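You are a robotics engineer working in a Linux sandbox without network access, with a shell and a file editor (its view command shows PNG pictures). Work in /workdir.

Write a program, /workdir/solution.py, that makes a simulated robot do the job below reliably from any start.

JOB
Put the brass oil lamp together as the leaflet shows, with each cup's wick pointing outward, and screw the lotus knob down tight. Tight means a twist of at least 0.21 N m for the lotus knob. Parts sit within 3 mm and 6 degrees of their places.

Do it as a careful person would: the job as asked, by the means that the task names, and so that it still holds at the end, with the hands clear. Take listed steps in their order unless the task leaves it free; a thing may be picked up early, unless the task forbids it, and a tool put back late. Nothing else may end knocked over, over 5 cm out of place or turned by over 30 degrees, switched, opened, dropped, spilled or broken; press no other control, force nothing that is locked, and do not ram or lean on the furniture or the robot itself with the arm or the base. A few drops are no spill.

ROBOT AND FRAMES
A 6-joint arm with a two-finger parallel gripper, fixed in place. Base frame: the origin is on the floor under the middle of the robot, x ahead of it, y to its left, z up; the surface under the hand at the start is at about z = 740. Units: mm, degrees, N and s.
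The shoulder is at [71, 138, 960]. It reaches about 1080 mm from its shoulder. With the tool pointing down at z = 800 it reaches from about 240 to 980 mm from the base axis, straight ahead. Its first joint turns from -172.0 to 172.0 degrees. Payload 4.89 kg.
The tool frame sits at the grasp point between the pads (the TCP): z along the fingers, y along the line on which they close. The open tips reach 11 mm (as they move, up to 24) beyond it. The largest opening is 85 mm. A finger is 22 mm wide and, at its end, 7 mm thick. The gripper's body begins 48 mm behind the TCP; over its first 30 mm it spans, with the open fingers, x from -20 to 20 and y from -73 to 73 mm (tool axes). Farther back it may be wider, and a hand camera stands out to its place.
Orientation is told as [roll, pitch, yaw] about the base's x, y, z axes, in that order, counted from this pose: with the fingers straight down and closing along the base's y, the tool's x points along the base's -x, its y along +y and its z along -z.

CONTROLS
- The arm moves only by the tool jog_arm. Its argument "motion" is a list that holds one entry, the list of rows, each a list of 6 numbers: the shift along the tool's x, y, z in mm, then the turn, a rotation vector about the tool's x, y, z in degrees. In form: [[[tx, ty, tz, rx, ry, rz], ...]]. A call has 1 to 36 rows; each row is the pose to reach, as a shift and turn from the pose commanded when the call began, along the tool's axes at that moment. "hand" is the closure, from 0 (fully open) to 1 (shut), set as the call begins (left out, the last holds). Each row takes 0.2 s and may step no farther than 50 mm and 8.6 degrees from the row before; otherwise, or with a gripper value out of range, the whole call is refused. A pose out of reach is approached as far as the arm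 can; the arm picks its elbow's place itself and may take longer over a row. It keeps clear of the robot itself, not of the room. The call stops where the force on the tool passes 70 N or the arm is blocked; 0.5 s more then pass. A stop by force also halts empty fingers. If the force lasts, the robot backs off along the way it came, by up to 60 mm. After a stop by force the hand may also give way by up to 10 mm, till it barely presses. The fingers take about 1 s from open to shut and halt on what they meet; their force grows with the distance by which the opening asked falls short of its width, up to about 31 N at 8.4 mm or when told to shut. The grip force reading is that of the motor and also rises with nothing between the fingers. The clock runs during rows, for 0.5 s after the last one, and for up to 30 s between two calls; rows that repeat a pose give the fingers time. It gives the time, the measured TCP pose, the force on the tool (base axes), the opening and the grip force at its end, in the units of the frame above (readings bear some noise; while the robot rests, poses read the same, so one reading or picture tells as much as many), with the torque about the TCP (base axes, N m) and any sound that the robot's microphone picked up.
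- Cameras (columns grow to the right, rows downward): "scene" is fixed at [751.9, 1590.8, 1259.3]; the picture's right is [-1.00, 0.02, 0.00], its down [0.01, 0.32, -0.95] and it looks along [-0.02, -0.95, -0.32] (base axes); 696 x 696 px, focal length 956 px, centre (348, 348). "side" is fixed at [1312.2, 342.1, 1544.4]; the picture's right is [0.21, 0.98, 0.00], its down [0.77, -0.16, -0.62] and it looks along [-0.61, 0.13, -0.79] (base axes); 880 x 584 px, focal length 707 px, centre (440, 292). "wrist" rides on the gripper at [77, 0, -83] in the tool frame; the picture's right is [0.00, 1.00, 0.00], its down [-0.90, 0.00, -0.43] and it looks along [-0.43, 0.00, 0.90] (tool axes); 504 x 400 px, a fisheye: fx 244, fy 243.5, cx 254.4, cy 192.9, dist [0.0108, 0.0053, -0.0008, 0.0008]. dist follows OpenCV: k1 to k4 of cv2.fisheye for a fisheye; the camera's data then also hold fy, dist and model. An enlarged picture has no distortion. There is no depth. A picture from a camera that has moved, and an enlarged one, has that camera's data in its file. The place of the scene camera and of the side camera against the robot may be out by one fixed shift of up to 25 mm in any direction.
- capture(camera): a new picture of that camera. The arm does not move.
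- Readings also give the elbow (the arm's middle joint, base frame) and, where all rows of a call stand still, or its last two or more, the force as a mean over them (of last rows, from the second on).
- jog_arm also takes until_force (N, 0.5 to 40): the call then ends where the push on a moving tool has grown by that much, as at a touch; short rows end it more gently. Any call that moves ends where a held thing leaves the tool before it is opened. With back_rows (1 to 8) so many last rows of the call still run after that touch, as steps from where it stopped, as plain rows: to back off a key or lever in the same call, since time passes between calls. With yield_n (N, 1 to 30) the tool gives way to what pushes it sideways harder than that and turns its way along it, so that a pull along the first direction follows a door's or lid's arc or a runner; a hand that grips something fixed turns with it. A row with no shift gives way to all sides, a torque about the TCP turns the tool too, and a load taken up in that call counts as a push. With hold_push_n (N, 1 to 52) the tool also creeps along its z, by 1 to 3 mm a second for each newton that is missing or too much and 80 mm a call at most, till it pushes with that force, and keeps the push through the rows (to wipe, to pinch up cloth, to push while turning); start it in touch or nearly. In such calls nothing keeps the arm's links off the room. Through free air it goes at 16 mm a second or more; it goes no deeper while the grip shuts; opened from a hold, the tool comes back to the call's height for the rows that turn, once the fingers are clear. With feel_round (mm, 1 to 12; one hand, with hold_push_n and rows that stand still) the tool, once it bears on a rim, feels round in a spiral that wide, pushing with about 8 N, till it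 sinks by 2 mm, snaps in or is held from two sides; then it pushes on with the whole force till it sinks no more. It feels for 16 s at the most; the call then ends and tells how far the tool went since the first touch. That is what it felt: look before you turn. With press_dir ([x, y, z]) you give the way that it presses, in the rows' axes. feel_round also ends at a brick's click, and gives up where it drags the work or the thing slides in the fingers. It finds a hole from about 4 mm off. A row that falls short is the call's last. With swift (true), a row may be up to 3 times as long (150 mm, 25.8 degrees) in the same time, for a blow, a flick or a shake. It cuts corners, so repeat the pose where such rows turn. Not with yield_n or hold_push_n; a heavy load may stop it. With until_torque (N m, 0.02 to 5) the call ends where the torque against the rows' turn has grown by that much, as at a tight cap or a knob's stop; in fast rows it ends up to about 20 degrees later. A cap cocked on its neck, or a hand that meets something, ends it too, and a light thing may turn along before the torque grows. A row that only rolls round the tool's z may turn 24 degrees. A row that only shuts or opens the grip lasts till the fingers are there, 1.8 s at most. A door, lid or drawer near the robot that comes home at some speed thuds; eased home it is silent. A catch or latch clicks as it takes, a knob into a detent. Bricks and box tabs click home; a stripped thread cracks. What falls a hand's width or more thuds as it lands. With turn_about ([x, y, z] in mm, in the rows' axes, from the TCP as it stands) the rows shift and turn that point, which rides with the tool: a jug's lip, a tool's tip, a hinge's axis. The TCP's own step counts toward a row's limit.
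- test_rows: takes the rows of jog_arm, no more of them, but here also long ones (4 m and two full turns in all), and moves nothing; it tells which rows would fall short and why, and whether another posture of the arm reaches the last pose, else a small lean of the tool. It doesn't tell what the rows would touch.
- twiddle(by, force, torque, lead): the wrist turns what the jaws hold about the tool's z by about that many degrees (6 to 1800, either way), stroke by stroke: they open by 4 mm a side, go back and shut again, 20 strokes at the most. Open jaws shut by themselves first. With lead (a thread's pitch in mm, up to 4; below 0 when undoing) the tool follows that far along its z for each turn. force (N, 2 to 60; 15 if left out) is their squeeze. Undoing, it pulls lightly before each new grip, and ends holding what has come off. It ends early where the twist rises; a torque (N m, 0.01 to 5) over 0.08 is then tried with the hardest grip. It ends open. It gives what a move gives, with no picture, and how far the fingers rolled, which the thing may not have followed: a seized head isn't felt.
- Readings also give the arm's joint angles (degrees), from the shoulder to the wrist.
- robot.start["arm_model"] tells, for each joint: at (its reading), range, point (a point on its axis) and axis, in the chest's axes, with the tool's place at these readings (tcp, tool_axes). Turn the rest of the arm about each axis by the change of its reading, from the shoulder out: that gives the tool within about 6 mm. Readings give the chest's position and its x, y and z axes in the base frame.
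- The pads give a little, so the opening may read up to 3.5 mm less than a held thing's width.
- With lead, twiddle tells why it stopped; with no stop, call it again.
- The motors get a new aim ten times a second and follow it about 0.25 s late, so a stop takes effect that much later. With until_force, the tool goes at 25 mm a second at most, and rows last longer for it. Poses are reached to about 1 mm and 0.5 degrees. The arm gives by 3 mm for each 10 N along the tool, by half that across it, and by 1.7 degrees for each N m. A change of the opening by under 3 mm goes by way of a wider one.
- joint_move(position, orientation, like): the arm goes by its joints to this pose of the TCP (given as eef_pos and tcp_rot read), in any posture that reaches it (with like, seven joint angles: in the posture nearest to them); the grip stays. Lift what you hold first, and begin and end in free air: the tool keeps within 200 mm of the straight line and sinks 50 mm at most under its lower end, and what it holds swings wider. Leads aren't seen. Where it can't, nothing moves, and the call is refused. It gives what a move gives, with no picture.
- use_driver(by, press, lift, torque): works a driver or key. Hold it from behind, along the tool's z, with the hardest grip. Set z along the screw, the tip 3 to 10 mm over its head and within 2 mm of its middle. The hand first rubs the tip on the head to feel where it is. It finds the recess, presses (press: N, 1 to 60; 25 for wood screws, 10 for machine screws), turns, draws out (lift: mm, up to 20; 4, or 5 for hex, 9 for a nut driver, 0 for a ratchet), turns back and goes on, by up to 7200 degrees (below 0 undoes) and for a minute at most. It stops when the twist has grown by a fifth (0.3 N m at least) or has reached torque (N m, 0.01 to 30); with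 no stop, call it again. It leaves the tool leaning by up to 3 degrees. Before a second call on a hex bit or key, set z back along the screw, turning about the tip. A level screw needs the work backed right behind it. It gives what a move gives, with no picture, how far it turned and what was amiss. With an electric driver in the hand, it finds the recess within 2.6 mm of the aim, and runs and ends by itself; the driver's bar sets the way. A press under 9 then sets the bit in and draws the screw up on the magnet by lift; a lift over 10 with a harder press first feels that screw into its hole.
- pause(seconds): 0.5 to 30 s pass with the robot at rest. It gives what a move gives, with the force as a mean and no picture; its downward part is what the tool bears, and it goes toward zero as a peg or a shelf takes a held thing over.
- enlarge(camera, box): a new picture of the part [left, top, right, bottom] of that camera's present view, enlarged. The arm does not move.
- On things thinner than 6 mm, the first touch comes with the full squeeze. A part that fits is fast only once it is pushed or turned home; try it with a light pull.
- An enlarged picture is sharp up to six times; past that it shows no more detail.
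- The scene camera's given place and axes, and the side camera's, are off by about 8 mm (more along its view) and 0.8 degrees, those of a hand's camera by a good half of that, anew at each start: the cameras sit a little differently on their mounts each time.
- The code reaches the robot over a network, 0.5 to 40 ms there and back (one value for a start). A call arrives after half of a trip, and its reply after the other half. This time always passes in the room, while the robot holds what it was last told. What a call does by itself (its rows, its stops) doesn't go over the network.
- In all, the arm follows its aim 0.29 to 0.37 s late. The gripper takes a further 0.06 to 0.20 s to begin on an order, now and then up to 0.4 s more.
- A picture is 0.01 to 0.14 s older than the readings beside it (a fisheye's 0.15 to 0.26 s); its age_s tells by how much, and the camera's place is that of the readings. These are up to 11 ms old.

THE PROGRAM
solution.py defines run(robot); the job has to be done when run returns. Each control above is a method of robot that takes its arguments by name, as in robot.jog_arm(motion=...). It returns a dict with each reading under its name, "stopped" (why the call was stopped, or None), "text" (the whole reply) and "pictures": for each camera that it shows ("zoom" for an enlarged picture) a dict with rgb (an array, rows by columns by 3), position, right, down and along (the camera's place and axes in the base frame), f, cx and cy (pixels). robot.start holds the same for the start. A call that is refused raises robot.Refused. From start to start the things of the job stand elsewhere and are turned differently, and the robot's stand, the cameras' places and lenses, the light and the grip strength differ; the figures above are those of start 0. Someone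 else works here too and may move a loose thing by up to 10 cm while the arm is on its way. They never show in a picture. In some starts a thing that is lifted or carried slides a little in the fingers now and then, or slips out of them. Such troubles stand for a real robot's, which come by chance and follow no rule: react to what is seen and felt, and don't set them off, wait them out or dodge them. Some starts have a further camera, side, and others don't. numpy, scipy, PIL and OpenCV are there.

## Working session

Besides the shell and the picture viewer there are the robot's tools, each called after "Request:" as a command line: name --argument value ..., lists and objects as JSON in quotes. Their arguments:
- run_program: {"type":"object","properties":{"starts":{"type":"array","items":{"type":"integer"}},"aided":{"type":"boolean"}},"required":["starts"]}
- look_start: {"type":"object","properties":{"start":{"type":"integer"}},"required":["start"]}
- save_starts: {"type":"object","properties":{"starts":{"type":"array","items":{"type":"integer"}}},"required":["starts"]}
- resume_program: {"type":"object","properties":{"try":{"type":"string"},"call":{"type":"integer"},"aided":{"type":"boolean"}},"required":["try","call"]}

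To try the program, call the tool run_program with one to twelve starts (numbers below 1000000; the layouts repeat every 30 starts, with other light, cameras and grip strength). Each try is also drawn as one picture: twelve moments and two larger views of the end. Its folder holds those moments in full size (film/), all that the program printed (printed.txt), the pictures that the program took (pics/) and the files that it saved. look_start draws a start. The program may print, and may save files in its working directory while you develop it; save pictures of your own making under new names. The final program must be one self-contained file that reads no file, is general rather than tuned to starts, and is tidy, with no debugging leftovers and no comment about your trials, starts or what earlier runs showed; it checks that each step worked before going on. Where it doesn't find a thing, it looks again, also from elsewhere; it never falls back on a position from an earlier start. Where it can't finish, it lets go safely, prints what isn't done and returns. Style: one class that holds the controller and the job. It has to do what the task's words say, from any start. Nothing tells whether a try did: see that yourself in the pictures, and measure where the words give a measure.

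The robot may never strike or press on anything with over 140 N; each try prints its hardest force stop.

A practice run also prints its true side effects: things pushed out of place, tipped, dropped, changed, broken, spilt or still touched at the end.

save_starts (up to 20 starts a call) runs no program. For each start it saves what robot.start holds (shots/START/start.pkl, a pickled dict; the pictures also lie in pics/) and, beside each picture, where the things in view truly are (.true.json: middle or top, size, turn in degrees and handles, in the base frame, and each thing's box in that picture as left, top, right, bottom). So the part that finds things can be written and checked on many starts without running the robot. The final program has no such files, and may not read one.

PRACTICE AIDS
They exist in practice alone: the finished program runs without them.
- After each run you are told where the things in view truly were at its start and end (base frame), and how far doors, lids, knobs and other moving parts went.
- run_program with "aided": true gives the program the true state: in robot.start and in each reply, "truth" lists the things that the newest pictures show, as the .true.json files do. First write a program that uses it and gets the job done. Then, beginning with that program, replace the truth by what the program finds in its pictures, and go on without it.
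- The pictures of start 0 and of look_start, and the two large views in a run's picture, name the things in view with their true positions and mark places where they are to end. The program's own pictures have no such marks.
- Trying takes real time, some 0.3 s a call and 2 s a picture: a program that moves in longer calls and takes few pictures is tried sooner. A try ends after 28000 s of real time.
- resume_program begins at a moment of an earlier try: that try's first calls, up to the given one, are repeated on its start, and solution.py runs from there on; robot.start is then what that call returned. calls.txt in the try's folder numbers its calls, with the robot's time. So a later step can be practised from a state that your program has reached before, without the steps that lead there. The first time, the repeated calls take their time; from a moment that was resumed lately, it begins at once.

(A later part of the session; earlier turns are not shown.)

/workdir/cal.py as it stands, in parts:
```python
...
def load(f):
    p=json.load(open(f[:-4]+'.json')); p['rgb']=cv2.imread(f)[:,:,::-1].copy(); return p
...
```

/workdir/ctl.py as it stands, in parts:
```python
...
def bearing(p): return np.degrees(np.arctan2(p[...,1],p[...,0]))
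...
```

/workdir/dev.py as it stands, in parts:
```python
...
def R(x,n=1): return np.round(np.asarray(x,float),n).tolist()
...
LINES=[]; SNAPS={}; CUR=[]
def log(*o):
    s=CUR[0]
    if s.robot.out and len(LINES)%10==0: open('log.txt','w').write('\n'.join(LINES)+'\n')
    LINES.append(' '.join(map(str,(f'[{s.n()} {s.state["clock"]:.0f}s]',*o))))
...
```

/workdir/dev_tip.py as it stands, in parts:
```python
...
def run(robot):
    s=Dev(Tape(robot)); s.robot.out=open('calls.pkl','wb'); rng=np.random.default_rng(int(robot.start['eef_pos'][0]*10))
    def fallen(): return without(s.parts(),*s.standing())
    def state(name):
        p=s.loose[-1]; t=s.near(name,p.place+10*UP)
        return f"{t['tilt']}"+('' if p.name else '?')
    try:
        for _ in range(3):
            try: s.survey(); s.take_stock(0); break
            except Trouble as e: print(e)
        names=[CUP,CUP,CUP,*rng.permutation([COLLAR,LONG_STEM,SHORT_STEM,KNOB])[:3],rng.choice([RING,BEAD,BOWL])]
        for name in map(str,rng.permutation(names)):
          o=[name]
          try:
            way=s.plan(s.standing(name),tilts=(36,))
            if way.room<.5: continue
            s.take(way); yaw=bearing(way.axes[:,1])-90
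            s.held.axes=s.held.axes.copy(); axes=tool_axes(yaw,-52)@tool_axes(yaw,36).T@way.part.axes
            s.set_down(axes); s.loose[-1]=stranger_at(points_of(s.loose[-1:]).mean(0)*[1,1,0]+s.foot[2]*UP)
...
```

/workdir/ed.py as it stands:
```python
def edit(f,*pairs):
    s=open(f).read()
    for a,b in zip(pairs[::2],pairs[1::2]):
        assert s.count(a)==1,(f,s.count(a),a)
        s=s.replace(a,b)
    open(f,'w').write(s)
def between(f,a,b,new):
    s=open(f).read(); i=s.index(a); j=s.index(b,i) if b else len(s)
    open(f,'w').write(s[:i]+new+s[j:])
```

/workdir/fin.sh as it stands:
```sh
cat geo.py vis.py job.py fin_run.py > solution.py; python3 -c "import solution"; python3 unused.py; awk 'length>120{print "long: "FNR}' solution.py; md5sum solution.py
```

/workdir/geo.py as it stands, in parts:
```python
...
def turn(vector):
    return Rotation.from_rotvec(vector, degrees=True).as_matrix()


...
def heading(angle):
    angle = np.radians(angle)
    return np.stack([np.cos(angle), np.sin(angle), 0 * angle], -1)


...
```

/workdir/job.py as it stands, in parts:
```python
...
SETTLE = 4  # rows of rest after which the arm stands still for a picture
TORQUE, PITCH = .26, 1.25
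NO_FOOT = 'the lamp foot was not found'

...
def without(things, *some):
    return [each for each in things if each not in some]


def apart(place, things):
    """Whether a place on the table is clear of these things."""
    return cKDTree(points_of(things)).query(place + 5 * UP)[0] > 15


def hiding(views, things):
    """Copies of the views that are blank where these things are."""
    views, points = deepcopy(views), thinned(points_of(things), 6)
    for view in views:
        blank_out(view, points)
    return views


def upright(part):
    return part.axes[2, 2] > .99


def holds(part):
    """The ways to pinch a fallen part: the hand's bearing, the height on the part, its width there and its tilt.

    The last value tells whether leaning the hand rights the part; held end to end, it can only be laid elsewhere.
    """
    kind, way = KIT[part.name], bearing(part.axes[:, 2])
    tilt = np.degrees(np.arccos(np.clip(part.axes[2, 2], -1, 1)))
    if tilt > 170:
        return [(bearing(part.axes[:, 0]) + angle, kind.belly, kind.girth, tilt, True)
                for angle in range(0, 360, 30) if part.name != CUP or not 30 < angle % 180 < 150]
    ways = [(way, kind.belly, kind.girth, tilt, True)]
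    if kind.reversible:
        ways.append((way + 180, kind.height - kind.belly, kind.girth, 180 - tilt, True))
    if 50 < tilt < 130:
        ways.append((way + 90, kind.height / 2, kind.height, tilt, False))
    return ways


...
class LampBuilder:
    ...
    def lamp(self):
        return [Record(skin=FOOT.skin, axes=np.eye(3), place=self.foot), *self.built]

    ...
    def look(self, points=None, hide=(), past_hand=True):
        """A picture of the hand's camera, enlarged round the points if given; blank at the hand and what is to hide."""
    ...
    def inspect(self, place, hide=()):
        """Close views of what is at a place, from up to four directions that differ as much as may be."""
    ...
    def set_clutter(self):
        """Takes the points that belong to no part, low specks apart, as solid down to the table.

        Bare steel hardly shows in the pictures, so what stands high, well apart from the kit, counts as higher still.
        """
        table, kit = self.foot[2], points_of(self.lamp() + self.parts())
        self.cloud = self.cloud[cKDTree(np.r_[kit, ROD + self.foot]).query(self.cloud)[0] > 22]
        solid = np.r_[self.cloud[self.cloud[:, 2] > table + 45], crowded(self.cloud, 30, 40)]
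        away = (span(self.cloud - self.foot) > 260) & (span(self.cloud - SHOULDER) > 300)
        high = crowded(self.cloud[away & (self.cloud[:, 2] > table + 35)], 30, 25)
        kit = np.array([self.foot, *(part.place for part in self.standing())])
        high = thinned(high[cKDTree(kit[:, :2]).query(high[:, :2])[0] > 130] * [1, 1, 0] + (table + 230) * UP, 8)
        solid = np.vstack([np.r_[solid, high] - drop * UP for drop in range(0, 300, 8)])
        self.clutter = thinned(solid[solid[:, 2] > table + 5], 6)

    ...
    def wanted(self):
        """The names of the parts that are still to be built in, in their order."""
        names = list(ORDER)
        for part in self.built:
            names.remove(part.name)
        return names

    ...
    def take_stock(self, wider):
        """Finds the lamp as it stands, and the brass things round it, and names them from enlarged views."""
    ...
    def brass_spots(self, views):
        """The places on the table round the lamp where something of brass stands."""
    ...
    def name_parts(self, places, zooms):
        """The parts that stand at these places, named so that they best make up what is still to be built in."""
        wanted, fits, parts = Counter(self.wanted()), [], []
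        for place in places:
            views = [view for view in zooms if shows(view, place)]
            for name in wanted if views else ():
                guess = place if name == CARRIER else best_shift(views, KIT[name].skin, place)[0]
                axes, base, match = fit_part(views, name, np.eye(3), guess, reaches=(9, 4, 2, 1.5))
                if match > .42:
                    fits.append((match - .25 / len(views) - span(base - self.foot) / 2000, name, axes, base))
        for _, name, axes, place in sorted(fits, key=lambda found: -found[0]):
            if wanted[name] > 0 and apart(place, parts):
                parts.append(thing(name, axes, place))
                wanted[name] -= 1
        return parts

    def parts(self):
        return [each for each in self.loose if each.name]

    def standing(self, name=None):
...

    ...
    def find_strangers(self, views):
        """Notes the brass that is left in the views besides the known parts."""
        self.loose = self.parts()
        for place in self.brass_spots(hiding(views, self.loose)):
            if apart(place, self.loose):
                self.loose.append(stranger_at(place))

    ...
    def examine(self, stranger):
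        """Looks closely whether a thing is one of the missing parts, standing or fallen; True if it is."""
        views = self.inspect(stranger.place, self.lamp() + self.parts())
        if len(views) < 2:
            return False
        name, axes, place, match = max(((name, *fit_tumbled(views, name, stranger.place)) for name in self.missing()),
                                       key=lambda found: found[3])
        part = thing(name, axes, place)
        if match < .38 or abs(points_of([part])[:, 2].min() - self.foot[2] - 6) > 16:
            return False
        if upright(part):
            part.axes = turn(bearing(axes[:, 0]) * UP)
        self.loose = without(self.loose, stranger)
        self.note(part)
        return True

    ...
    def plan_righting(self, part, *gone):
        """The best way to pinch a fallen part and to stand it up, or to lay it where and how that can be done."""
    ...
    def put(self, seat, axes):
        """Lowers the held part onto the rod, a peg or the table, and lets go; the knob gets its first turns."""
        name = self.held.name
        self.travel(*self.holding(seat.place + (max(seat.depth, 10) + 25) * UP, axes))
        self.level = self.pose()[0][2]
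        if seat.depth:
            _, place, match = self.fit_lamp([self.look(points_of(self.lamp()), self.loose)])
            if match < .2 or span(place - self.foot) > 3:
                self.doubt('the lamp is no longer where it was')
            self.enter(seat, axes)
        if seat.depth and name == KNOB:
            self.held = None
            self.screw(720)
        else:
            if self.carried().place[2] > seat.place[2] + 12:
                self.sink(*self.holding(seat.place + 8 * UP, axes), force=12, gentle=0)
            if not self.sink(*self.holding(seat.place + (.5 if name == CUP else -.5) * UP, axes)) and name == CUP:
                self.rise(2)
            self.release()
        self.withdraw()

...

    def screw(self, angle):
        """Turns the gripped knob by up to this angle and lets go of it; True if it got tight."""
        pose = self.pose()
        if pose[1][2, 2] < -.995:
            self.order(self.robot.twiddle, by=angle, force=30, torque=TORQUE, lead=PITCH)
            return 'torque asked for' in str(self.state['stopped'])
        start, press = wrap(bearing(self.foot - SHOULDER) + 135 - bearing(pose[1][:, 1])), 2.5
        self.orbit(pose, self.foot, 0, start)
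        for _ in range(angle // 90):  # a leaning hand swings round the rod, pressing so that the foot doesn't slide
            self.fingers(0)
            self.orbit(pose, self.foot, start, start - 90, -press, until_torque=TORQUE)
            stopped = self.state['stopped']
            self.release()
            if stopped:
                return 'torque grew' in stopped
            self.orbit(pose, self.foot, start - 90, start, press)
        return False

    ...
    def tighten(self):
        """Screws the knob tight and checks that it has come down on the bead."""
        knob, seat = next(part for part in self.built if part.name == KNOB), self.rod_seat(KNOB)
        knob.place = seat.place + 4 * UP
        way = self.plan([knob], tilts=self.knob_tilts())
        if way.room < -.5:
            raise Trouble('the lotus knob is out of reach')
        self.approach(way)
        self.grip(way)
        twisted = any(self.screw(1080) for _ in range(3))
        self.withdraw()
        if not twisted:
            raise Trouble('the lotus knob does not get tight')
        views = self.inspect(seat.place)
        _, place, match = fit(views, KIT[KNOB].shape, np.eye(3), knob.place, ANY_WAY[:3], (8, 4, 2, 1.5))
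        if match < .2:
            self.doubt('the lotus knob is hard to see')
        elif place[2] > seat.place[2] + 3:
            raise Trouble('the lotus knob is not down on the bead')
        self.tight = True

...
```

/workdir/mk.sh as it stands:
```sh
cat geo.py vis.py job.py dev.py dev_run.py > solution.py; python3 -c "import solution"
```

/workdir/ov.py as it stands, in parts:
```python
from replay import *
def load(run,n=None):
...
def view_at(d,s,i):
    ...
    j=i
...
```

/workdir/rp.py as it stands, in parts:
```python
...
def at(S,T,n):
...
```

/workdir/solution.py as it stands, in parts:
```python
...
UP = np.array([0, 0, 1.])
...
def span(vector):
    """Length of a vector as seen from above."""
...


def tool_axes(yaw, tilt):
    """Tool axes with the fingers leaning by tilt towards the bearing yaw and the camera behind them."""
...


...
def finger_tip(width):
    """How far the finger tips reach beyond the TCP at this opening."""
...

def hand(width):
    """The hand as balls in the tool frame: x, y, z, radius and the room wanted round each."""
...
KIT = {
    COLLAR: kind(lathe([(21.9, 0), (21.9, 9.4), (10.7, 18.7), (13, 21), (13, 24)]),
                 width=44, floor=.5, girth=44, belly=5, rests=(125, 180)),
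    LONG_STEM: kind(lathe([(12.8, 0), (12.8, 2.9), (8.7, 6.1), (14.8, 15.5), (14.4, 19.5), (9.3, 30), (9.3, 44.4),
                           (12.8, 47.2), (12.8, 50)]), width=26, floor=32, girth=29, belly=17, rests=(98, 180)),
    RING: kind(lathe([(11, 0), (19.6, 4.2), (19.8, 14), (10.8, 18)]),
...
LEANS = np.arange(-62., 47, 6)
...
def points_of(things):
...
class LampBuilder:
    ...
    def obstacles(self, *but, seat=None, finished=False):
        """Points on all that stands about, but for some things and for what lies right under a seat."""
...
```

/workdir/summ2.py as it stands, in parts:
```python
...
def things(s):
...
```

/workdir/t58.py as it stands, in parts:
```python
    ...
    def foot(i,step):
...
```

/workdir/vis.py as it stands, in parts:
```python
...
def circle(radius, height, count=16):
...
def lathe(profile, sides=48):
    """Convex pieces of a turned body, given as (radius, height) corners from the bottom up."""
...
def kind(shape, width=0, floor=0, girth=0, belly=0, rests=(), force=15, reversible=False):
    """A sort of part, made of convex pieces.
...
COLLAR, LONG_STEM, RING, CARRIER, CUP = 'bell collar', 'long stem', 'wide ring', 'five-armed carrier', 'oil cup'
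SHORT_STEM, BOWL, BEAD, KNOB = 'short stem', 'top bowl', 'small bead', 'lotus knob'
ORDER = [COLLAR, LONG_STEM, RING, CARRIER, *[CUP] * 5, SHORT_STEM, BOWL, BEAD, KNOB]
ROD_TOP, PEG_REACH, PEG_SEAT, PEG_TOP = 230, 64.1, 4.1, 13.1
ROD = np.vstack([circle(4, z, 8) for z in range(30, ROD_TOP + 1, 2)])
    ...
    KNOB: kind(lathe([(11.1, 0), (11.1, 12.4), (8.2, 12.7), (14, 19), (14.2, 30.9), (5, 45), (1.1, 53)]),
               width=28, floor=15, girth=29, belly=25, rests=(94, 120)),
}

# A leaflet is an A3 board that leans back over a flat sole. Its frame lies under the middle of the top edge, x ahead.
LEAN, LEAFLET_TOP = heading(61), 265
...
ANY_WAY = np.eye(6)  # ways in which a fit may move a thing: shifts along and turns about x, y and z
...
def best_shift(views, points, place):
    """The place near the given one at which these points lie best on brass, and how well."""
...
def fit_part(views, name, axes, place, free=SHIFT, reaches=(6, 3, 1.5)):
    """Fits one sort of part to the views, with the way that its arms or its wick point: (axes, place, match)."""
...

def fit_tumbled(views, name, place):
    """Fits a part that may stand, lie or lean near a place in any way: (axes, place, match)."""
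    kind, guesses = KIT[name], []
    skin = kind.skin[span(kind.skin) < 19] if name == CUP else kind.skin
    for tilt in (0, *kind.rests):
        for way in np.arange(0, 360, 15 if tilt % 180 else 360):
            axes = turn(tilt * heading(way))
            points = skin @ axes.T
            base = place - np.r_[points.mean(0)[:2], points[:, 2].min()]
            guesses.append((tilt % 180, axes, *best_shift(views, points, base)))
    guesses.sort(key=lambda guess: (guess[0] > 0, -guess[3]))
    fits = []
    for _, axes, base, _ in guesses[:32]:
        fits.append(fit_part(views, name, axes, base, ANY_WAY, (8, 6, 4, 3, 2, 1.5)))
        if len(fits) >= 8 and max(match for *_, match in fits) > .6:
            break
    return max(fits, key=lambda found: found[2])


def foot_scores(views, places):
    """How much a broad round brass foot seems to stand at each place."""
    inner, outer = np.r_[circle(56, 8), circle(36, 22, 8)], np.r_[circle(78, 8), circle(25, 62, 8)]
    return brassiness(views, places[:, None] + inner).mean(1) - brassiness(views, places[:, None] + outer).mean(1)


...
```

```bash
cd /workdir; cp job.py old/job_042.py; cp vis.py old/vis_042.py; python3 - <<'E'
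import json,glob,collections
S=collections.defaultdict(collections.Counter)
for f in glob.glob('shots/*/pics/*.true.json')+glob.glob('shots/*/*.true.json'):
    d=json.load(open(f))
    for t in (d if isinstance(d,list) else d.get('things',[])):
        S[t['name']][tuple(t['size'])]+=1
for k,v in S.items(): print(k,v.most_common(3))
E
ls stocks | head -50 | tr '\n' ' '; du -sh stocks shots; cat stock_off.py | head -40; ls runs/*/calls.pkl runs/*/tape.pkl | tr '\n' ' '
```

```text
lamp foot [((128.0, 128.0, 230.0), 90)]
bell collar [((44.0, 44.0, 24.0), 90)]
long stem [((32.0, 32.0, 50.0), 90)]
wide ring [((40.0, 40.0, 18.0), 90)]
five-armed carrier [((145.0, 139.0, 22.0), 90)]
short stem [((24.0, 24.0, 36.0), 90)]
top bowl [((78.0, 78.0, 26.0), 90)]
small bead [((25.0, 25.0, 14.0), 90)]
oil cup [((49.0, 36.0, 28.0), 450)]
lotus knob [((29.0, 29.0, 53.0), 90)]
leaflet [((420.0, 193.0, 265.0), 66)]
star die [((58.0, 58.0, 16.0), 45)]
wooden piston [((44.0, 44.0, 72.0), 18)]
press bridge [((172.0, 26.0, 22.0), 3)]
brass die [((58.0, 58.0, 16.0), 3)]
press barrel [((51.0, 51.0, 56.0), 12)]
press stand [((200.0, 140.0, 194.0), 3)]
150M	shots
"""collect (state, above views, zoom views, truth) of each take_stock in tapes -> stocks.pkl"""
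from ov import *
import glob,re
out=[]
for run in sys.argv[1:]:
    d=pickle.load(open(run+'/tape.pkl','rb'))
    lines=open(run+'/log.txt').read().split('\n')
    ends=[int(re.match(r'\[(\d+)',l).group(1)) for l in lines if '] stock' in l]
    for n in ends:
        s=LampBuilder.__new__(LampBuilder); s.__dict__.update(pickle.loads(d['snaps'][n]))
        caps=[i for i in range(n) if d['log'][i][0]=='capture'][-6:]
        zs=[i for i in range(caps[-1],n) if d['log'][i][0]=='enlarge']
        def vw(i,hide):
            v=view_at(d,s,i); o=thinned(points_of(hide),6); b=s.body()
            blank_out(v,np.r_[v.tcp+b[:,:3]@v.tool.T,o],np.r_[b[:,3],np.full(len(o),2.5)]); v.pic=None; return v
        above=[vw(i,s.lamp()) for i in caps]; zooms=[vw(i,s.lamp()) for i in zs]
        tr={}
        for i in range(caps[0]-1,n):
            for t in d['log'][i][2].get('truth') or []: tr[t['name'],tuple(np.round(np.array(t['centre'])/8))]=t
        out.append((run,n,dict(s.__dict__),above,zooms,list(tr.values())))
        print(run,n,len(zooms),len(tr))
pickle.dump(out,open('stocks.pkl','wb'))
runs/014_start0/tape.pkl runs/015_start1/tape.pkl runs/015_start10/tape.pkl runs/015_start2/tape.pkl runs/015_start3/tape.pkl runs/015_start4/tape.pkl runs/015_start5/tape.pkl runs/015_start6/tape.pkl runs/015_start7/tape.pkl runs/015_start8/tape.pkl runs/015_start9/tape.pkl runs/018_start6/tape.pkl runs/019_start6/tape.pkl runs/020_start6/tape.pkl runs/026_start16/tape.pkl runs/027_start0/tape.pkl runs/027_start11/tape.pkl runs/027_start16/tape.pkl runs/027_start5/tape.pkl runs/036_start0/calls.pkl runs/036_start0/tape.pkl runs/036_start17/calls.pkl runs/036_start17/tape.pkl runs/036_start22/calls.pkl runs/036_start22/tape.pkl runs/036_start24/calls.pkl runs/036_start24/tape.pkl runs/036_start5/calls.pkl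 runs/036_start5/tape.pkl runs/038_start3/calls.pkl runs/041_start1/calls.pkl runs/041_start1/tape.pkl runs/041_start47/calls.pkl runs/041_start47/tape.pkl runs/042_start3/calls.pkl runs/042_start3/tape.pkl runs/042_start6/calls.pkl runs/042_start6/tape.pkl ls: cannot access 'stocks': No such file or directory
du: cannot access 'stocks': No such file or directory
```

```bash
cd /workdir && python3 - <<'E'
from ed import edit
edit('vis.py',
'''SHORT_STEM, BOWL, BEAD, KNOB = 'short stem', 'top bowl', 'small bead', 'lotus knob'
''','''SHORT_STEM, BOWL, BEAD, KNOB = 'short stem', 'top bowl', 'small bead', 'lotus knob'
DIE, BARREL = 'press die', 'press barrel'  # brass ware that shares the table but is no part of the lamp
''',
'''               width=28, floor=15, girth=29, belly=25, rests=(94, 120)),
''','''               width=28, floor=15, girth=29, belly=25, rests=(94, 120)),
    DIE: kind(lathe([(29, 0), (29, 16)])),
    BARREL: kind(lathe([(25.3, 0), (25.3, 56)])),
''',
'''    for tilt in (0, *kind.rests):
''','''    for tilt in (0, 40, 145, *kind.rests):
''')
edit('job.py',
"TORQUE, PITCH = .26, 1.25\n","TORQUES = (.32, .32, .29, .26)  # for one round of strokes after another: less, should the fingers slip on the knob\nPITCH = 1.25\n",
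"            self.screw(720)\n","            self.screw(720, TORQUES[0])\n",
"    def screw(self, angle):","    def screw(self, angle, torque):",
"torque=TORQUE, lead","torque=torque, lead",
"until_torque=TORQUE)","until_torque=torque)",
"any(self.screw(1080) for _ in range(3))","any(self.screw(1080, torque) for torque in TORQUES)",
"        wanted, fits, parts = Counter(self.wanted()), [], []","        wanted, fits, parts = Counter(self.wanted() + 3 * [DIE, BARREL]), [], []",
'''    def parts(self):
        return [each for each in self.loose if each.name]
''','''    def named(self):
        return [each for each in self.loose if each.name]

    def parts(self):
        return [each for each in self.loose if each.name in ORDER]
''',
'''        """Notes the brass that is left in the views besides the known parts."""
        self.loose = self.parts()
        for place in self.brass_spots(hiding(views, self.loose)):
            if apart(place, self.loose):
''','''        """Notes the brass that is left in the views besides the named things."""
        self.loose = self.named()
        for place in self.brass_spots(hiding(views, self.loose)):
            if apart(place, [each for each in self.loose if each.name not in (DIE, BARREL)]):
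''',
"self.inspect(stranger.place, self.lamp() + self.parts())","self.inspect(stranger.place, self.lamp() + self.named())")
E
sh mk.sh; cp solution.py sdev.py; sh fin.sh; sed -n 60,75p dev.py | cut -c1-220
cat > t61.py <<'E'
import rp,sys,time,numpy as np,sdev as S
T=rp.load(sys.argv[1]); print(sorted(T['snaps']))
for n in map(int,sys.argv[2:]):
    s=rp.at(S,T,n); S.LINES.clear(); S.log('go'); t0=time.time()
    try: s.take_stock(0)
    except rp.End as e: print('end',e)
    print(f'{time.time()-t0:.0f}s'); print(*S.LINES[-4:],sep='\n')
    for e in s.loose: print(e.name,e.place.round(),end='; ')
    print([(t['name'],t['centre']) for t in s.robot.truth.values() if t['name'] not in S.ORDER])
E
python3 t61.py 041_start1 292 | cut -c1-900
```

```text
6e171fbc889bd2d2e047de2a941b1337  solution.py
    def take_stock(s,wider):
        s.snap(); log('stock begins'); s.tr(super().take_stock,wider); s.snap(); T=list(s.robot.truth.values()); o=[]
        for p in s.loose if T else ():
            t=min(T,key=lambda t:span(org(t)-p.place))
            if upright(p) and (p.name or t['name'] in KIT and t['tilt']<5) and (p.name!=t['name'] or span(org(t)-p.place)>2.5 or p.name==CUP and abs(wrap(bearing(p.axes[:,0])-t['yaw']))>5): o+=['WRONG',p.name,R(p.place),
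        log('stock',len(s.loose),'missing',s.missing(),*o)
        if o: print(*o)
    def take(s,way):
        s.snap(); log('take',way.part.name,R(way.part.place,0),'room',R(way.room,2),'tilt',R(-np.degrees(np.arcsin(way.axes[2,0]))*1,0),'yaw',R(bearing(way.axes[:,1])-90,0),'' if upright(way.part) else f'FALLEN {way.part
        super().take(way); LINES[-1]+=f" held {s.state['gripper_width']} {s.state['grasp_force']}"
    def grip(s,way):
        try: super().grip(way)
        finally: LINES[-1]+=f" grip {s.state['gripper_width']} {s.state['wrist_force']}"
    def sink(s,place,axes,force=4,gentle=9):
        ok=super().sink(place,axes,force,gentle); c=caller2()
        if c in('enter','put') and (gentle or not ok or c=='put'): log(c,'miss',R(s.pose()[0]-place),s.state['wrist_force'],'' if ok else 'STOP')
[69, 129, 143, 164, 183, 202, 221, 223, 241, 264, 283, 290, 292, 314, 317, 396, 420, 421, 441, 444, 523, 524, 545, 548, 630, 631, 652, 655, 738]Traceback (most recent call last):
  File "/workdir/t61.py", line 5, in <module>
    try: s.take_stock(0)
         ~~~~~~~~~~~~^^^
  File "/workdir/sdev.py", line 1606, in take_stock
    s.snap(); log('stock begins'); s.tr(super().take_stock,wider); s.snap(); T=list(s.robot.truth.values()); o=[]
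                                   ~~~~^^^^^^^^^^^^^^^^^^^^^^^^^^
  File "/workdir/sdev.py", line 1601, in tr
    try: f(*a)
         ~^^^^
  File "/workdir/sdev.py", line 1025, in take_stock
    self.examine_changes(before, above)
    ~~~~~~~~~~~~~~~~~~~~^^^^^^^^^^^^^^^
  File "/workdir/sdev.py", line 1089, in examine_changes
    self.examine(each)
    ~~~~~~~~~~~~^^^^^^
  File "/workdir/sdev.py", line 1096, in examine
    views = self.inspect(stranger.place, self.lamp() + self.named())
  File "/workdir/sdev.py", line 798, in inspect
    self.travel(places[i], axes[i])
    ~~~~~~~~~~~^^^^^^^^^^^^^^^^^^^^
  File "/workdir/sdev.py", line 746, in travel
    self.go(*pose, rest=SETTLE * (pose is route[-1]), **({'hand': 1 - width / 85} if width else {}))
    ~~~~~~~^^^^^^^^^^^^^^^^^^^^^^^^^^^^^^^^^^^^^^^^^^^^^^^^^^^^^^^^^^^^^^^^^^^^^^^^^^^^^^^^^^^^^^^^^
  File "/workdir/sdev.py", line 661, in go
    raise Trouble('the arm fell short')
sdev.Trouble: the arm fell short
```

```bash
cd /workdir && cat > t61.py <<'E'
import rp,sys,time,numpy as np,sdev as S,pickle
T=rp.load('041_start1')
def inspect(s,place,hide=()):
    print('inspect',place.round()); vs=[]
    for n in (345,349,353,357):
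        s.state=T['log'][n-2][2]; s.robot.r.i=n-1; vs.append(s.look(S.circle(50,0)+place,hide))
    return vs
S.Dev.inspect=inspect
s=rp.at(S,T,292); S.LINES.clear(); S.log('go'); t0=time.time()
s.take_stock(0)
print(f'{time.time()-t0:.0f}s'); print(*S.LINES[-4:],sep='\n')
for e in s.loose: print(e.name,e.place.round(),end='; ')
print([(t['name'],t['centre']) for t in s.robot.truth.values() if t['name'] not in S.ORDER])
for p in S.without(s.parts(),*s.standing()):
    w=s.plan_righting(p); print('righting',w.score,w.room,w.room>-9 and (np.degrees(np.arccos(w.end[2,2])),w.axes[:,2],p.place+w.offset))
E
python3 t61.py | cut -c1-900
```

```text
inspect [-101.  835.  740.]
WRONG press die [-139.9, 855.1, 739.8] 0.0 brass die [-140.0, 855.0, 748.0] 0.0 0
4s
[314 549s] rod
[314 549s] pegs foot[0.2,0.1,0.0]m0.83 c0.12/0.42 c0.72/0.94 c0.63/0.93 c0.71/0.96 c0.06/0.21 lamp[-0.4,0.3,0.0]r2.0m0.62
[347 618s] tumbled oil cup 4 [-97.5, 833.2, 771.4] tilt 138.0 m 0.68 ([-110.0, 833.0, 763.0], 140)
[347 618s] stock 10 missing [] WRONG press die [-139.9, 855.1, 739.8] 0.0 brass die [-140.0, 855.0, 748.0] 0.0 0
short stem [199. 761. 740.]; top bowl [261. 650. 740.]; lotus knob [-36. 672. 740.]; small bead [151. 613. 740.]; oil cup [246. 909. 740.]; press die [-140.  855.  740.]; press barrel [-130.  765.  740.]; None [-335.  583.  740.]; None [-137.  676.  740.]; oil cup [-98. 833. 771.]; [('leaflet', [-310.0, 406.0, 873.0]), ('star die', [-120.0, 595.0, 748.0]), ('leaflet', [156.0, 399.0, 873.0]), ('wooden piston', [-130.0, 680.0, 776.0]), ('lamp foot', [101.0, 806.0, 855.0]), ('brass die', [-140.0, 855.0, 748.0]), ('press barrel', [-130.0, 765.0, 768.0])]
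righting -inf -9 False
```

```bash
cd /workdir && python3 - <<'E'
from ed import edit
edit('job.py',
'''    The last value tells whether leaning the hand rights the part; held end to end, it can only be laid elsewhere.
''','''    The last value tells whether leaning the hand rights the part; if not, it can only be laid elsewhere.
''',
'''    if tilt > 170:
        return [(bearing(part.axes[:, 0]) + angle, kind.belly, kind.girth, tilt, True)
                for angle in range(0, 360, 30) if part.name != CUP or not 30 < angle % 180 < 150]
    ways = [(way, kind.belly, kind.girth, tilt, True)]
''','''    ways = [(way, 0, 22, tilt, False)] if part.name == CUP and tilt > 110 else []  # by its upturned foot
    if tilt > 170:
        return ways + [(bearing(part.axes[:, 0]) + angle, kind.belly, kind.girth, tilt, True)
                       for angle in range(0, 360, 30) if part.name != CUP or not 30 < angle % 180 < 150]
    ways.append((way, kind.belly, kind.girth, tilt, True))
''')
E
sed -n '/def plan_righting/,/return best/p' job.py
```

```text
    def plan_righting(self, part, *gone):
        """The best way to pinch a fallen part and to stand it up, or to lay it where and how that can be done."""
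        kind, axis, obstacles = KIT[part.name], part.axes[:, 2], self.obstacles(part, *gone)
        best = Record(score=-np.inf, room=-9, part=part)
        for (way, belly, girth, tilt, rights), side in product(holds(part), (1, -1)):
            axes = tool_axes(way + 90 - 90 * side, LEANS)
            tips = belly * axis + 7 * axes[:, :, 2]
            tips[:, 2] = np.maximum(tips[:, 2], self.foot[2] + 1.5 - part.place[2] + 11 * np.abs(axes[:, 2, 0]))
            offsets = tips - finger_tip(girth) * axes[:, :, 2]
            across = 2 * np.abs((kind.skin @ part.axes.T - belly * axis) @ axes[0, :, 1]).max()
            opening = min((girth if part.name == CARRIER else across) + 14, 85)
            room = np.min([self.room(obstacles, part.place + offsets + height * UP, axes, hand(width))
                           for height, width in ((0, girth), *product(range(0, 61, 15), [opening]))], 0)
            righted = rights * side * (LEANS - LEANS[:, None])
            left = np.abs(tilt - righted)
            steady = (left < .8 * kind.steady) | (np.abs(left[..., None] - kind.rests).min(2) < 15)
            score = np.where(steady & (room[:, None] > .1), room[:, None].clip(None, 1) - left / 100, -np.inf) \
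                - (np.abs(LEANS) + np.abs(LEANS[:, None])) / 1000 + .15 * rights
            i, j = np.unravel_index(score.argmax(), score.shape)
            if score[i, j] > best.score:
                end = turn(righted[i, j] * heading(way - 90)) @ part.axes
                best = Record(score=score[i, j], room=room[i], part=part, offset=offsets[i], axes=axes[i], lift=60,
                              width=girth, opening=opening, end=end)
        best.seat = None
        return best
```

```bash
cd /workdir && sh mk.sh; cp solution.py sdev.py; sh fin.sh; cat >> t61.py <<'E'
from sdev import *
part=p; kind=KIT[p.name]; axis=p.axes[:,2]; way=bearing(axis); print(LEANS)
for label,ob in (('all',s.obstacles(p)),('no clutter',cKDTree(points_of(without(s.loose,p))))):
 for belly,girth,deep in ((21,36,7),(21,36,3),(17,36,3),(0,22,4)):
  for side in (1,-1):
    axes=tool_axes(way+90-90*side,LEANS); tips=belly*axis+deep*axes[:,:,2]; off=tips-finger_tip(girth)*axes[:,:,2]
    across = 2 * np.abs((kind.skin @ part.axes.T - belly * axis) @ axes[0, :, 1]).max()
    room=np.min([s.room(ob,p.place+off+h*UP,axes,hand(w)) for h,w in ((0,girth),*product(range(0,61,15),[min(across+14,85)]))],0)
    print(label,belly,deep,side,round(across),' '.join(f'{x:.1f}' for x in room))
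print(span(s.clutter-p.place).min(), p.axes.round(2))
E
python3 t61.py | tail -22 | cut -c1-200
```

```text
7ec9aba20ba1837a36a9e4e50c5c4999  solution.py
righting -inf -9 False
[-62. -56. -50. -44. -38. -32. -26. -20. -14.  -8.  -2.   4.  10.  16.
  22.  28.  34.  40.  46.]
all 21 7 1 36 -9.0 -9.0 -9.0 -9.0 -9.0 -9.0 -9.0 -9.0 -0.6 -0.4 -0.4 -0.4 -0.6 -0.5 -0.8 -0.7 -0.7 -1.7 -2.2
all 21 7 -1 36 -4.4 -4.0 -3.2 -2.1 -1.3 -0.5 -0.7 -0.7 -0.5 -0.5 -0.4 -0.4 -0.5 -0.7 -9.0 -9.0 -9.0 -9.0 -9.0
all 21 3 1 36 -9.0 -9.0 -9.0 -9.0 -9.0 -9.0 -9.0 -9.0 -0.4 -0.4 -0.4 -0.4 -0.5 -0.7 -0.7 -0.6 -0.6 -1.6 -2.7
all 21 3 -1 36 -4.5 -4.3 -3.4 -2.1 -1.2 -0.7 -0.5 -0.5 -0.5 -0.4 -0.3 -0.5 -0.4 -0.6 -9.0 -9.0 -9.0 -9.0 -9.0
all 17 3 1 36 -9.0 -9.0 -9.0 -9.0 -9.0 -9.0 -9.0 -9.0 -0.6 -0.4 -0.5 -0.5 -0.4 -0.4 -0.7 -0.6 -0.7 -1.6 -3.0
all 17 3 -1 36 -4.6 -4.6 -3.8 -2.4 -1.3 -0.4 -0.4 -0.4 -0.4 -0.4 -0.5 -0.4 -0.5 -0.6 -9.0 -9.0 -9.0 -9.0 -9.0
all 0 4 1 36 -9.0 -9.0 -9.0 -9.0 -9.0 -9.0 -9.0 -0.8 0.7 1.0 1.2 1.0 -0.1 -0.9 -1.0 -0.9 -1.1 -3.0 -4.4
all 0 4 -1 36 -4.7 -4.5 -4.4 -4.0 -2.5 -0.4 0.6 1.2 1.2 1.2 1.2 1.2 0.9 0.6 -9.0 -9.0 -9.0 -9.0 -9.0
no clutter 21 7 1 36 -9.0 -9.0 -9.0 -9.0 -9.0 -9.0 -9.0 -9.0 0.2 0.1 -0.0 -0.2 -0.3 -0.5 -0.8 -0.7 -0.7 -0.7 -0.5
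no clutter 21 7 -1 36 0.0 -0.2 -0.5 -0.6 -0.8 -0.5 -0.7 -0.7 -0.4 -0.3 -0.1 0.0 0.2 0.3 -9.0 -9.0 -9.0 -9.0 -9.0
no clutter 21 3 1 36 -9.0 -9.0 -9.0 -9.0 -9.0 -9.0 -9.0 -9.0 0.3 0.2 0.2 0.3 0.2 -0.0 -0.3 -0.5 -0.3 -0.5 -0.4
no clutter 21 3 -1 36 0.3 0.0 -0.2 -0.5 -0.4 -0.4 -0.5 -0.2 0.0 0.2 0.2 0.2 0.2 0.2 -9.0 -9.0 -9.0 -9.0 -9.0
no clutter 17 3 1 36 -9.0 -9.0 -9.0 -9.0 -9.0 -9.0 -9.0 -9.0 0.7 0.8 0.8 0.7 0.5 0.3 0.0 -0.2 -0.1 -0.1 -0.2
no clutter 17 3 -1 36 0.6 0.3 -0.0 -0.2 -0.0 -0.2 -0.1 0.1 0.4 0.6 0.7 0.8 0.8 0.7 -9.0 -9.0 -9.0 -9.0 -9.0
no clutter 0 4 1 36 -9.0 -9.0 -9.0 -9.0 -9.0 -9.0 -9.0 1.0 1.5 1.8 2.0 2.0 2.0 1.9 1.8 1.6 1.6 1.6 1.6
no clutter 0 4 -1 36 1.8 1.6 1.6 1.6 1.6 1.6 1.7 1.8 1.9 2.0 2.0 1.9 1.7 1.3 -9.0 -9.0 -9.0 -9.0 -9.0
5.484923100679994 [[ 0.7  -0.39 -0.6 ]
 [-0.25 -0.92  0.31]
 [-0.67 -0.07 -0.74]]
```

```bash
cd /workdir && python3 - <<'E'
from ed import edit
edit('job.py',
'''    The last value tells whether leaning the hand rights the part; if not, it can only be laid elsewhere.
''','''    The last value tells whether leaning the hand rights the part; held end to end, it can only be laid elsewhere.
''',
'''    ways = [(way, 0, 22, tilt, False)] if part.name == CUP and tilt > 110 else []  # by its upturned foot
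    if tilt > 170:
        return ways + [(bearing(part.axes[:, 0]) + angle, kind.belly, kind.girth, tilt, True)
                       for angle in range(0, 360, 30) if part.name != CUP or not 30 < angle % 180 < 150]
    ways.append((way, kind.belly, kind.girth, tilt, True))
''','''    if tilt > 170:
        return [(bearing(part.axes[:, 0]) + angle, kind.belly, kind.girth, tilt, True)
                for angle in range(0, 360, 30) if part.name != CUP or not 30 < angle % 180 < 150]
    ways = [(way, kind.belly, kind.girth, tilt, True)]
''',
"table, kit = self.foot[2], points_of(self.lamp() + self.parts())","table, kit = self.foot[2], points_of(self.lamp() + self.named())",
"Takes the points that belong to no part, low specks apart,","Takes the points that belong to no named thing, low specks apart,")
edit('dev.py',"if upright(p) and (p.name or","if upright(p) and p.name not in(DIE,BARREL) and (p.name or",
"log('stock',len(s.loose),'missing'","log('stock',len(s.loose),[(e.name,R(e.place[:2],0)) for e in without(s.loose,*s.parts())],'missing'")
E
sh mk.sh; cp solution.py sdev.py; sh fin.sh; python3 t61.py | grep -E "righting|stock" | cut -c1-300
cat > t62.py <<'E'
import rp,sys,time,numpy as np,sdev as S,re
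for run in sys.argv[1:]:
    T=rp.load(run); n=int(re.search(r'\[(\d+) \S+ stock begins',open(f'runs/{run}/log.txt').read()).group(1))
    s=rp.at(S,T,n); S.LINES.clear(); S.log('go'); t0=time.time(); M=[]
    fp=S.fit_part
    def spy(v,name,*a,**k):
        f=fp(v,name,*a,**k)
        if name in(S.DIE,S.BARREL): M.append((round(float(f[2]),2),name[6:],f[1][:2].round().tolist()))
        return f
    S.fit_part=spy
    try: s.take_stock(0)
    except Exception as e: print('end',repr(e))
    S.fit_part=fp
    print(run,f'{time.time()-t0:.0f}s',S.LINES[-1]); print(sorted(M)[::-1][:7]); print([(t['name'],t['centre']) for t in s.robot.truth.values() if 'die' in t['name'] or 'barrel' in t['name']]); del T,s
E
python3 t62.py 041_start1 041_start47 042_start3 042_start6 | cut -c1-400
```

```text
84c68cb14802a97e7d895d535a39d982  solution.py
[347 618s] stock 10 [('press die', [-140.0, 855.0]), ('press barrel', [-130.0, 765.0]), (None, [-335.0, 583.0]), (None, [-137.0, 676.0])] missing []
righting -0.36307383051016484 0.21704564018052128 (np.float64(65.8119470690686), array([ 0.15386508, -0.08049365, -0.98480775]), array([-112.48332568,  841.08270356,  771.7680279 ]))
041_start1 8s [129 180s] stock 17 [('press die', [-140.0, 855.0]), ('press barrel', [-130.0, 765.0]), (None, [-338.0, 583.0]), (None, [-134.0, 679.0])] missing []
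[(0.61, 'die', [-140.0, 855.0]), (0.55, 'barrel', [-130.0, 765.0]), (0.51, 'barrel', [-130.0, 765.0]), (0.29, 'die', [-139.0, 762.0]), (0.22, 'die', [-139.0, 761.0]), (0.16, 'barrel', [254.0, 920.0]), (0.14, 'barrel', [-137.0, 853.0])]
[('star die', [-120.0, 595.0, 748.0]), ('brass die', [-140.0, 855.0, 748.0]), ('press barrel', [-130.0, 765.0, 768.0])]
041_start47 7s [127 167s] stock 16 [('press die', [505.0, 775.0]), ('press barrel', [449.0, 704.0]), (None, [387.0, 646.0])] missing []
[(0.66, 'die', [505.0, 775.0]), (0.61, 'barrel', [449.0, 704.0]), (0.19, 'die', [431.0, 716.0]), (0.19, 'barrel', [506.0, 772.0]), (0.13, 'die', [647.0, 297.0]), (0.12, 'barrel', [659.0, 313.0]), (0.11, 'barrel', [651.0, 443.0])]
[('brass die', [505.0, 774.0, 748.0]), ('star die', [336.0, 576.0, 748.0]), ('press barrel', [449.0, 704.0, 768.0])]
042_start3 6s [125 173s] stock 16 [('press barrel', [-180.0, 715.0]), ('press die', [-190.0, 805.0]), (None, [-183.0, 628.0])] missing []
[(0.67, 'barrel', [-180.0, 715.0]), (0.66, 'die', [-190.0, 805.0]), (0.22, 'die', [-204.0, 704.0]), (0.18, 'barrel', [-187.0, 805.0]), (0.16, 'die', [186.0, 542.0]), (0.12, 'barrel', [410.0, 815.0]), (0.11, 'barrel', [445.0, 725.0])]
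[('star die', [-170.0, 545.0, 748.0]), ('brass die', [-190.0, 805.0, 748.0]), ('press barrel', [-180.0, 715.0, 768.0])]
042_start6 6s [120 168s] stock 16 [('press barrel', [716.0, 180.0]), ('press die', [806.0, 191.0]), (None, [631.0, 185.0])] missing []
[(0.6, 'die', [806.0, 191.0]), (0.6, 'barrel', [716.0, 180.0]), (0.21, 'barrel', [804.0, 187.0]), (0.18, 'die', [717.0, 184.0]), (0.18, 'die', [535.0, 32.0]), (0.16, 'barrel', [539.0, 20.0]), (0.14, 'barrel', [855.0, -268.0])]
[('star die', [545.0, 170.0, 748.0]), ('press barrel', [715.0, 180.0, 768.0])]
```

```bash
cd /workdir && python3 - <<'E'
from ed import between,edit
between('vis.py','def fit_tumbled','def foot_scores','''def fit_tumbled(views, name, place):
    """Fits a part that may stand, lie or lean near a place in any way: (axes, place, match)."""
    kind, fits = KIT[name], []
    skin = kind.skin[span(kind.skin) < 19] if name == CUP else kind.skin
    for tilts in ((0, *kind.rests), (40, 145)):  # at rest on the table, else leaning on something
        guesses = []
        for tilt in tilts:
            for way in np.arange(0, 360, 15 if tilt % 180 else 360):
                axes = turn(tilt * heading(way))
                points = skin @ axes.T
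                base = place - np.r_[points.mean(0)[:2], points[:, 2].min()]
                guesses.append((tilt % 180, axes, *best_shift(views, points, base)))
        guesses.sort(key=lambda guess: (guess[0] > 0, -guess[3]))
        for _, axes, base, _ in guesses[:32]:
            fits.append(fit_part(views, name, axes, base, ANY_WAY, (8, 6, 4, 3, 2, 1.5)))
            fits.sort(key=lambda found: -found[2])
            if len(fits) >= 8 and fits[0][2] > .6:
                return fits[0]
    return fits[0]


''')
edit('dev_tip.py',"int(robot.start['eef_pos'][0]*10)","abs(int(robot.start['eef_pos'][0]*10))",
"names=[CUP,CUP,CUP,*rng.permutation([COLLAR,LONG_STEM,SHORT_STEM,KNOB])[:3]","names=[CUP,CUP,COLLAR,*rng.permutation([LONG_STEM,SHORT_STEM,KNOB])[:2]")
E
sh mk.sh; cp solution.py sdev.py; sh fin.sh; cp solution.py old/final_C.py; python3 t61.py | grep -E "righting|tumbled" | cut -c1-200
cat geo.py vis.py job.py dev.py dev_tip.py > solution.py; python3 -c "import solution"
```

```text
581038b1ebed25a992a735fbbee56a9d  solution.py
[347 618s] tumbled oil cup 4 [-97.5, 833.2, 771.4] tilt 138.0 m 0.68 ([-110.0, 833.0, 763.0], 140)
righting -0.36307383051016484 0.21704564018052128 (np.float64(65.8119470690686), array([ 0.15386508, -0.08049365, -0.98480775]), array([-112.48332568,  841.08270356,  771.7680279 ]))
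```

Request:
run_program --starts '[9,15,19]' --aided true

```text
start 9: the program ran to its end; ended at 1087 s after 558 calls; force stops 0; side effects: none; picture: runs/043_start9/film.png
truly, at the start (base frame, mm): lamp foot middle [300.0, 705.0, 855.0], turned -180.0 degrees; bell collar middle [259.0, 850.0, 752.0], turned -91.0 degrees; long stem middle [487.0, 736.0, 765.0], turned -5.0 degrees; wide ring middle [420.0, 783.0, 749.0], turned -83.0 degrees; five-armed carrier middle [481.0, 563.0, 751.0], turned 171.0 degrees; short stem middle [470.0, 841.0, 758.0], turned -155.0 degrees; top bowl middle [328.0, 528.0, 753.0], turned -46.0 degrees; small bead middle [186.0, 647.0, 747.0], turned -43.0 degrees; oil cup middle [25.0, 638.0, 754.0], turned 111.0 degrees; oil cup middle [36.0, 772.0, 754.0], turned -120.0 degrees; oil cup middle [47.0, 493.0, 754.0], turned 46.0 degrees; oil cup middle [193.0, 805.0, 754.0], turned 88.0 degrees; oil cup middle [204.0, 530.0, 754.0], turned -45.0 degrees; lotus knob middle [121.0, 760.0, 766.0], turned -36.0 degrees; star die middle [-70.0, 545.0, 748.0], turned 0.0 degrees; leaflet middle [334.0, 341.0, 873.0], turned 175.0 degrees
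truly, at the end (base frame, mm): lamp foot middle [300.0, 705.0, 855.0], turned -180.0 degrees; bell collar middle [201.0, 529.0, 752.0], turned 148.0 degrees; long stem middle [485.0, 692.0, 765.0], turned 103.0 degrees; wide ring middle [420.0, 783.0, 749.0], turned -83.0 degrees; five-armed carrier middle [481.0, 563.0, 751.0], turned 171.0 degrees; short stem middle [470.0, 841.0, 758.0], turned -155.0 degrees; top bowl middle [302.0, 514.0, 753.0], turned -7.0 degrees; small bead middle [186.0, 647.0, 747.0], turned -43.0 degrees; oil cup middle [25.0, 638.0, 754.0], turned 111.0 degrees; oil cup middle [110.0, 686.0, 754.0], turned -177.0 degrees; oil cup middle [47.0, 493.0, 754.0], turned 46.0 degrees; oil cup middle [193.0, 805.0, 754.0], turned 88.0 degrees; oil cup middle [114.0, 586.0, 754.0], turned 84.0 degrees; lotus knob middle [51.0, 742.0, 766.0], turned -26.0 degrees; leaflet middle [334.0, 341.0, 873.0], turned 175.0 degrees; wooden piston middle [-80.0, 630.0, 776.0], turned 0.0 degrees
long stem | laid 95 |  1>0
oil cup | laid 67 | the oil cup slipped out of the fingers | then 0 fallen, missing []
oil cup | laid 65 |  1>0
top bowl | laid 0
lotus knob | laid 94 | E94>94 |  2>0
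bell collar | laid 180 | E114>119 |  11>0
built 0 tight False calls 558

start 15: the program ran to its end; ended at 983 s after 555 calls; force stops 0; side effects: none; picture: runs/043_start15/film.png
truly, at the start (base frame, mm): lamp foot middle [686.0, -271.0, 855.0], turned -177.0 degrees; bell collar middle [755.0, -403.0, 752.0], turned 116.0 degrees; long stem middle [798.0, -178.0, 765.0], turned 59.0 degrees; wide ring middle [848.0, -385.0, 749.0], turned -78.0 degrees; five-armed carrier middle [598.0, -477.0, 751.0], turned -62.0 degrees; short stem middle [515.0, -340.0, 758.0], turned 92.0 degrees; top bowl middle [527.0, -238.0, 753.0], turned -107.0 degrees; small bead middle [490.0, -105.0, 747.0], turned 96.0 degrees; oil cup middle [647.0, 1.0, 754.0], turned -115.0 degrees; oil cup middle [824.0, 30.0, 754.0], turned 99.0 degrees; oil cup middle [773.0, -67.0, 754.0], turned 146.0 degrees; oil cup middle [819.0, -254.0, 754.0], turned 111.0 degrees; oil cup middle [511.0, -47.0, 754.0], turned -37.0 degrees; lotus knob middle [632.0, -107.0, 766.0], turned 9.0 degrees; leaflet middle [356.0, 310.0, 873.0], turned 90.0 degrees; star die middle [545.0, 120.0, 748.0], turned -90.0 degrees
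truly, at the end (base frame, mm): lamp foot middle [686.0, -271.0, 855.0], turned -177.0 degrees; bell collar middle [755.0, -403.0, 752.0], turned 123.0 degrees; long stem middle [798.0, -178.0, 765.0], turned 59.0 degrees; wide ring middle [848.0, -385.0, 749.0], turned -78.0 degrees; five-armed carrier middle [598.0, -477.0, 751.0], turned -62.0 degrees; short stem middle [537.0, -376.0, 758.0], turned 176.0 degrees; top bowl middle [617.0, -125.0, 753.0], turned 86.0 degrees; small bead middle [490.0, -105.0, 747.0], turned 96.0 degrees; oil cup middle [647.0, 1.0, 754.0], turned -115.0 degrees; oil cup middle [824.0, 30.0, 754.0], turned 99.0 degrees; oil cup middle [802.0, -85.0, 754.0], turned -160.0 degrees; oil cup middle [819.0, -254.0, 754.0], turned 111.0 degrees; oil cup middle [511.0, -47.0, 754.0], turned -37.0 degrees; lotus knob middle [741.0, 32.0, 766.0], turned -130.0 degrees
lotus knob | laid 94 |  1>0
oil cup | laid 65 | E66>68 |  3>0
short stem | the short stem slipped out of the fingers | the arm was stopped on its way
top bowl | laid 0 | E90>0 |  0>0
oil cup | laid 56 |  2>0
bell collar | the bell collar slipped out of the fingers | the arm was stopped on its way
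built 0 tight False calls 555

start 19: the program ran to its end; ended at 1283 s after 622 calls; force stops 0; side effects: none; picture: runs/043_start19/film.png
truly, at the start (base frame, mm): lamp foot middle [653.0, 378.0, 855.0], turned 175.0 degrees; bell collar middle [810.0, 284.0, 752.0], turned 120.0 degrees; long stem middle [863.0, 246.0, 765.0], turned 51.0 degrees; wide ring middle [776.0, 436.0, 749.0], turned 132.0 degrees; five-armed carrier middle [716.0, 151.0, 751.0], turned -40.0 degrees; short stem middle [608.0, 225.0, 758.0], turned -150.0 degrees; top bowl middle [368.0, 439.0, 753.0], turned 21.0 degrees; small bead middle [723.0, 523.0, 747.0], turned -93.0 degrees; oil cup middle [559.0, 691.0, 754.0], turned 10.0 degrees; oil cup middle [626.0, 614.0, 754.0], turned 89.0 degrees; oil cup middle [888.0, 341.0, 754.0], turned 171.0 degrees; oil cup middle [499.0, 473.0, 754.0], turned 81.0 degrees; oil cup middle [502.0, 318.0, 754.0], turned 54.0 degrees; lotus knob middle [496.0, 661.0, 766.0], turned 25.0 degrees; leaflet middle [455.0, 100.0, 873.0], turned 130.0 degrees
truly, at the end (base frame, mm): lamp foot middle [567.0, 366.0, 855.0], turned 177.0 degrees; bell collar middle [750.0, 304.0, 752.0], turned -51.0 degrees; long stem middle [863.0, 246.0, 765.0], turned 51.0 degrees; wide ring middle [774.0, 422.0, 749.0], turned 144.0 degrees; five-armed carrier middle [716.0, 151.0, 751.0], turned -40.0 degrees; short stem middle [671.0, 276.0, 758.0], turned 168.0 degrees; top bowl middle [368.0, 439.0, 753.0], turned 21.0 degrees; small bead middle [723.0, 523.0, 747.0], turned -93.0 degrees; oil cup middle [559.0, 691.0, 754.0], turned 10.0 degrees; oil cup middle [626.0, 614.0, 754.0], turned 89.0 degrees; oil cup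 middle [855.0, 349.0, 754.0], turned -71.0 degrees; oil cup middle [456.0, 558.0, 754.0], turned -180.0 degrees; oil cup middle [502.0, 318.0, 754.0], turned 54.0 degrees; lotus knob middle [532.0, 596.0, 766.0], turned -9.0 degrees; press barrel middle [414.0, 668.0, 768.0], turned -45.0 degrees; brass die middle [470.0, 739.0, 748.0], turned -45.0 degrees
the lamp foot is no longer where it was
bell collar | laid 119 |  11>0
oil cup | laid 65 | I150>178 |  71>65 |  0>0
short stem | laid 90 | E90>90 |  168>180
lotus knob | laid 94 |  2>0
oil cup | laid 66 | I127>178 |  72>66 |  0>0
wide ring | laid 90 |  1>0
built 0 tight False calls 622
```

```bash
cd /workdir && sh fin.sh; grep TROUBLE runs/043_start15/log.txt | cut -c1-260; n=$(grep -m1 TROUBLE runs/043_start15/log.txt | sed 's/\[\([0-9]*\).*/\1/'); python3 - <<E
import rp
d=rp.load('043_start15')
for j in range($n-3,$n+5):
    n,k,r=d['log'][j]
    if 'eef_pos' in r: print(j+1,n,r['clock'],r['eef_pos'],r['gripper_width'],r['grasp_force'],r['wrist_force'],r['stopped'])
E
```

```text
581038b1ebed25a992a735fbbee56a9d  solution.py
[266 480s] TROUBLE [((0, 'the short stem slipped out of the fingers'), 1)] None
[269 484s] TROUBLE [((0, 'the short stem slipped out of the fingers'), 1)] None
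[484 882s] TROUBLE [((0, 'the bell collar slipped out of the fingers'), 1)] None
[487 886s] TROUBLE [((0, 'the bell collar slipped out of the fingers'), 1)] None
264 jog_arm 473.5 [519.1, -334.7, 786.6] 23.6 11.3 [0.0, -0.2, -0.5] None
265 jog_arm 474.5 [518.7, -335.9, 847.5] 23.6 11.7 [0.7, -0.4, -0.2] None
266 jog_arm 479.5 [507.4, -277.3, 843.4] 19.7 0.1 [0.2, 0.1, -0.6] None
267 pause 482.0 [507.4, -277.4, 843.5] 19.7 0.0 [-0.9, 0.2, -0.1] None
268 jog_arm 482.8 [507.4, -277.4, 843.6] 19.7 0.1 [-0.1, 0.6, -0.1] stopped in row 1: the held thing left the tool; the commanded pose is now the measured one
269 pause 483.8 [507.4, -277.4, 843.5] 19.7 0.0 [-0.1, 0.2, 0.3] None
270 pause 486.3 [507.4, -277.4, 843.5] 19.7 0.0 [-1.0, 0.2, -0.6] None
271 jog_arm 491.8 [637.4, -294.3, 1007.4] 19.7 0.1 [-0.5, 0.4, -0.2] None
```

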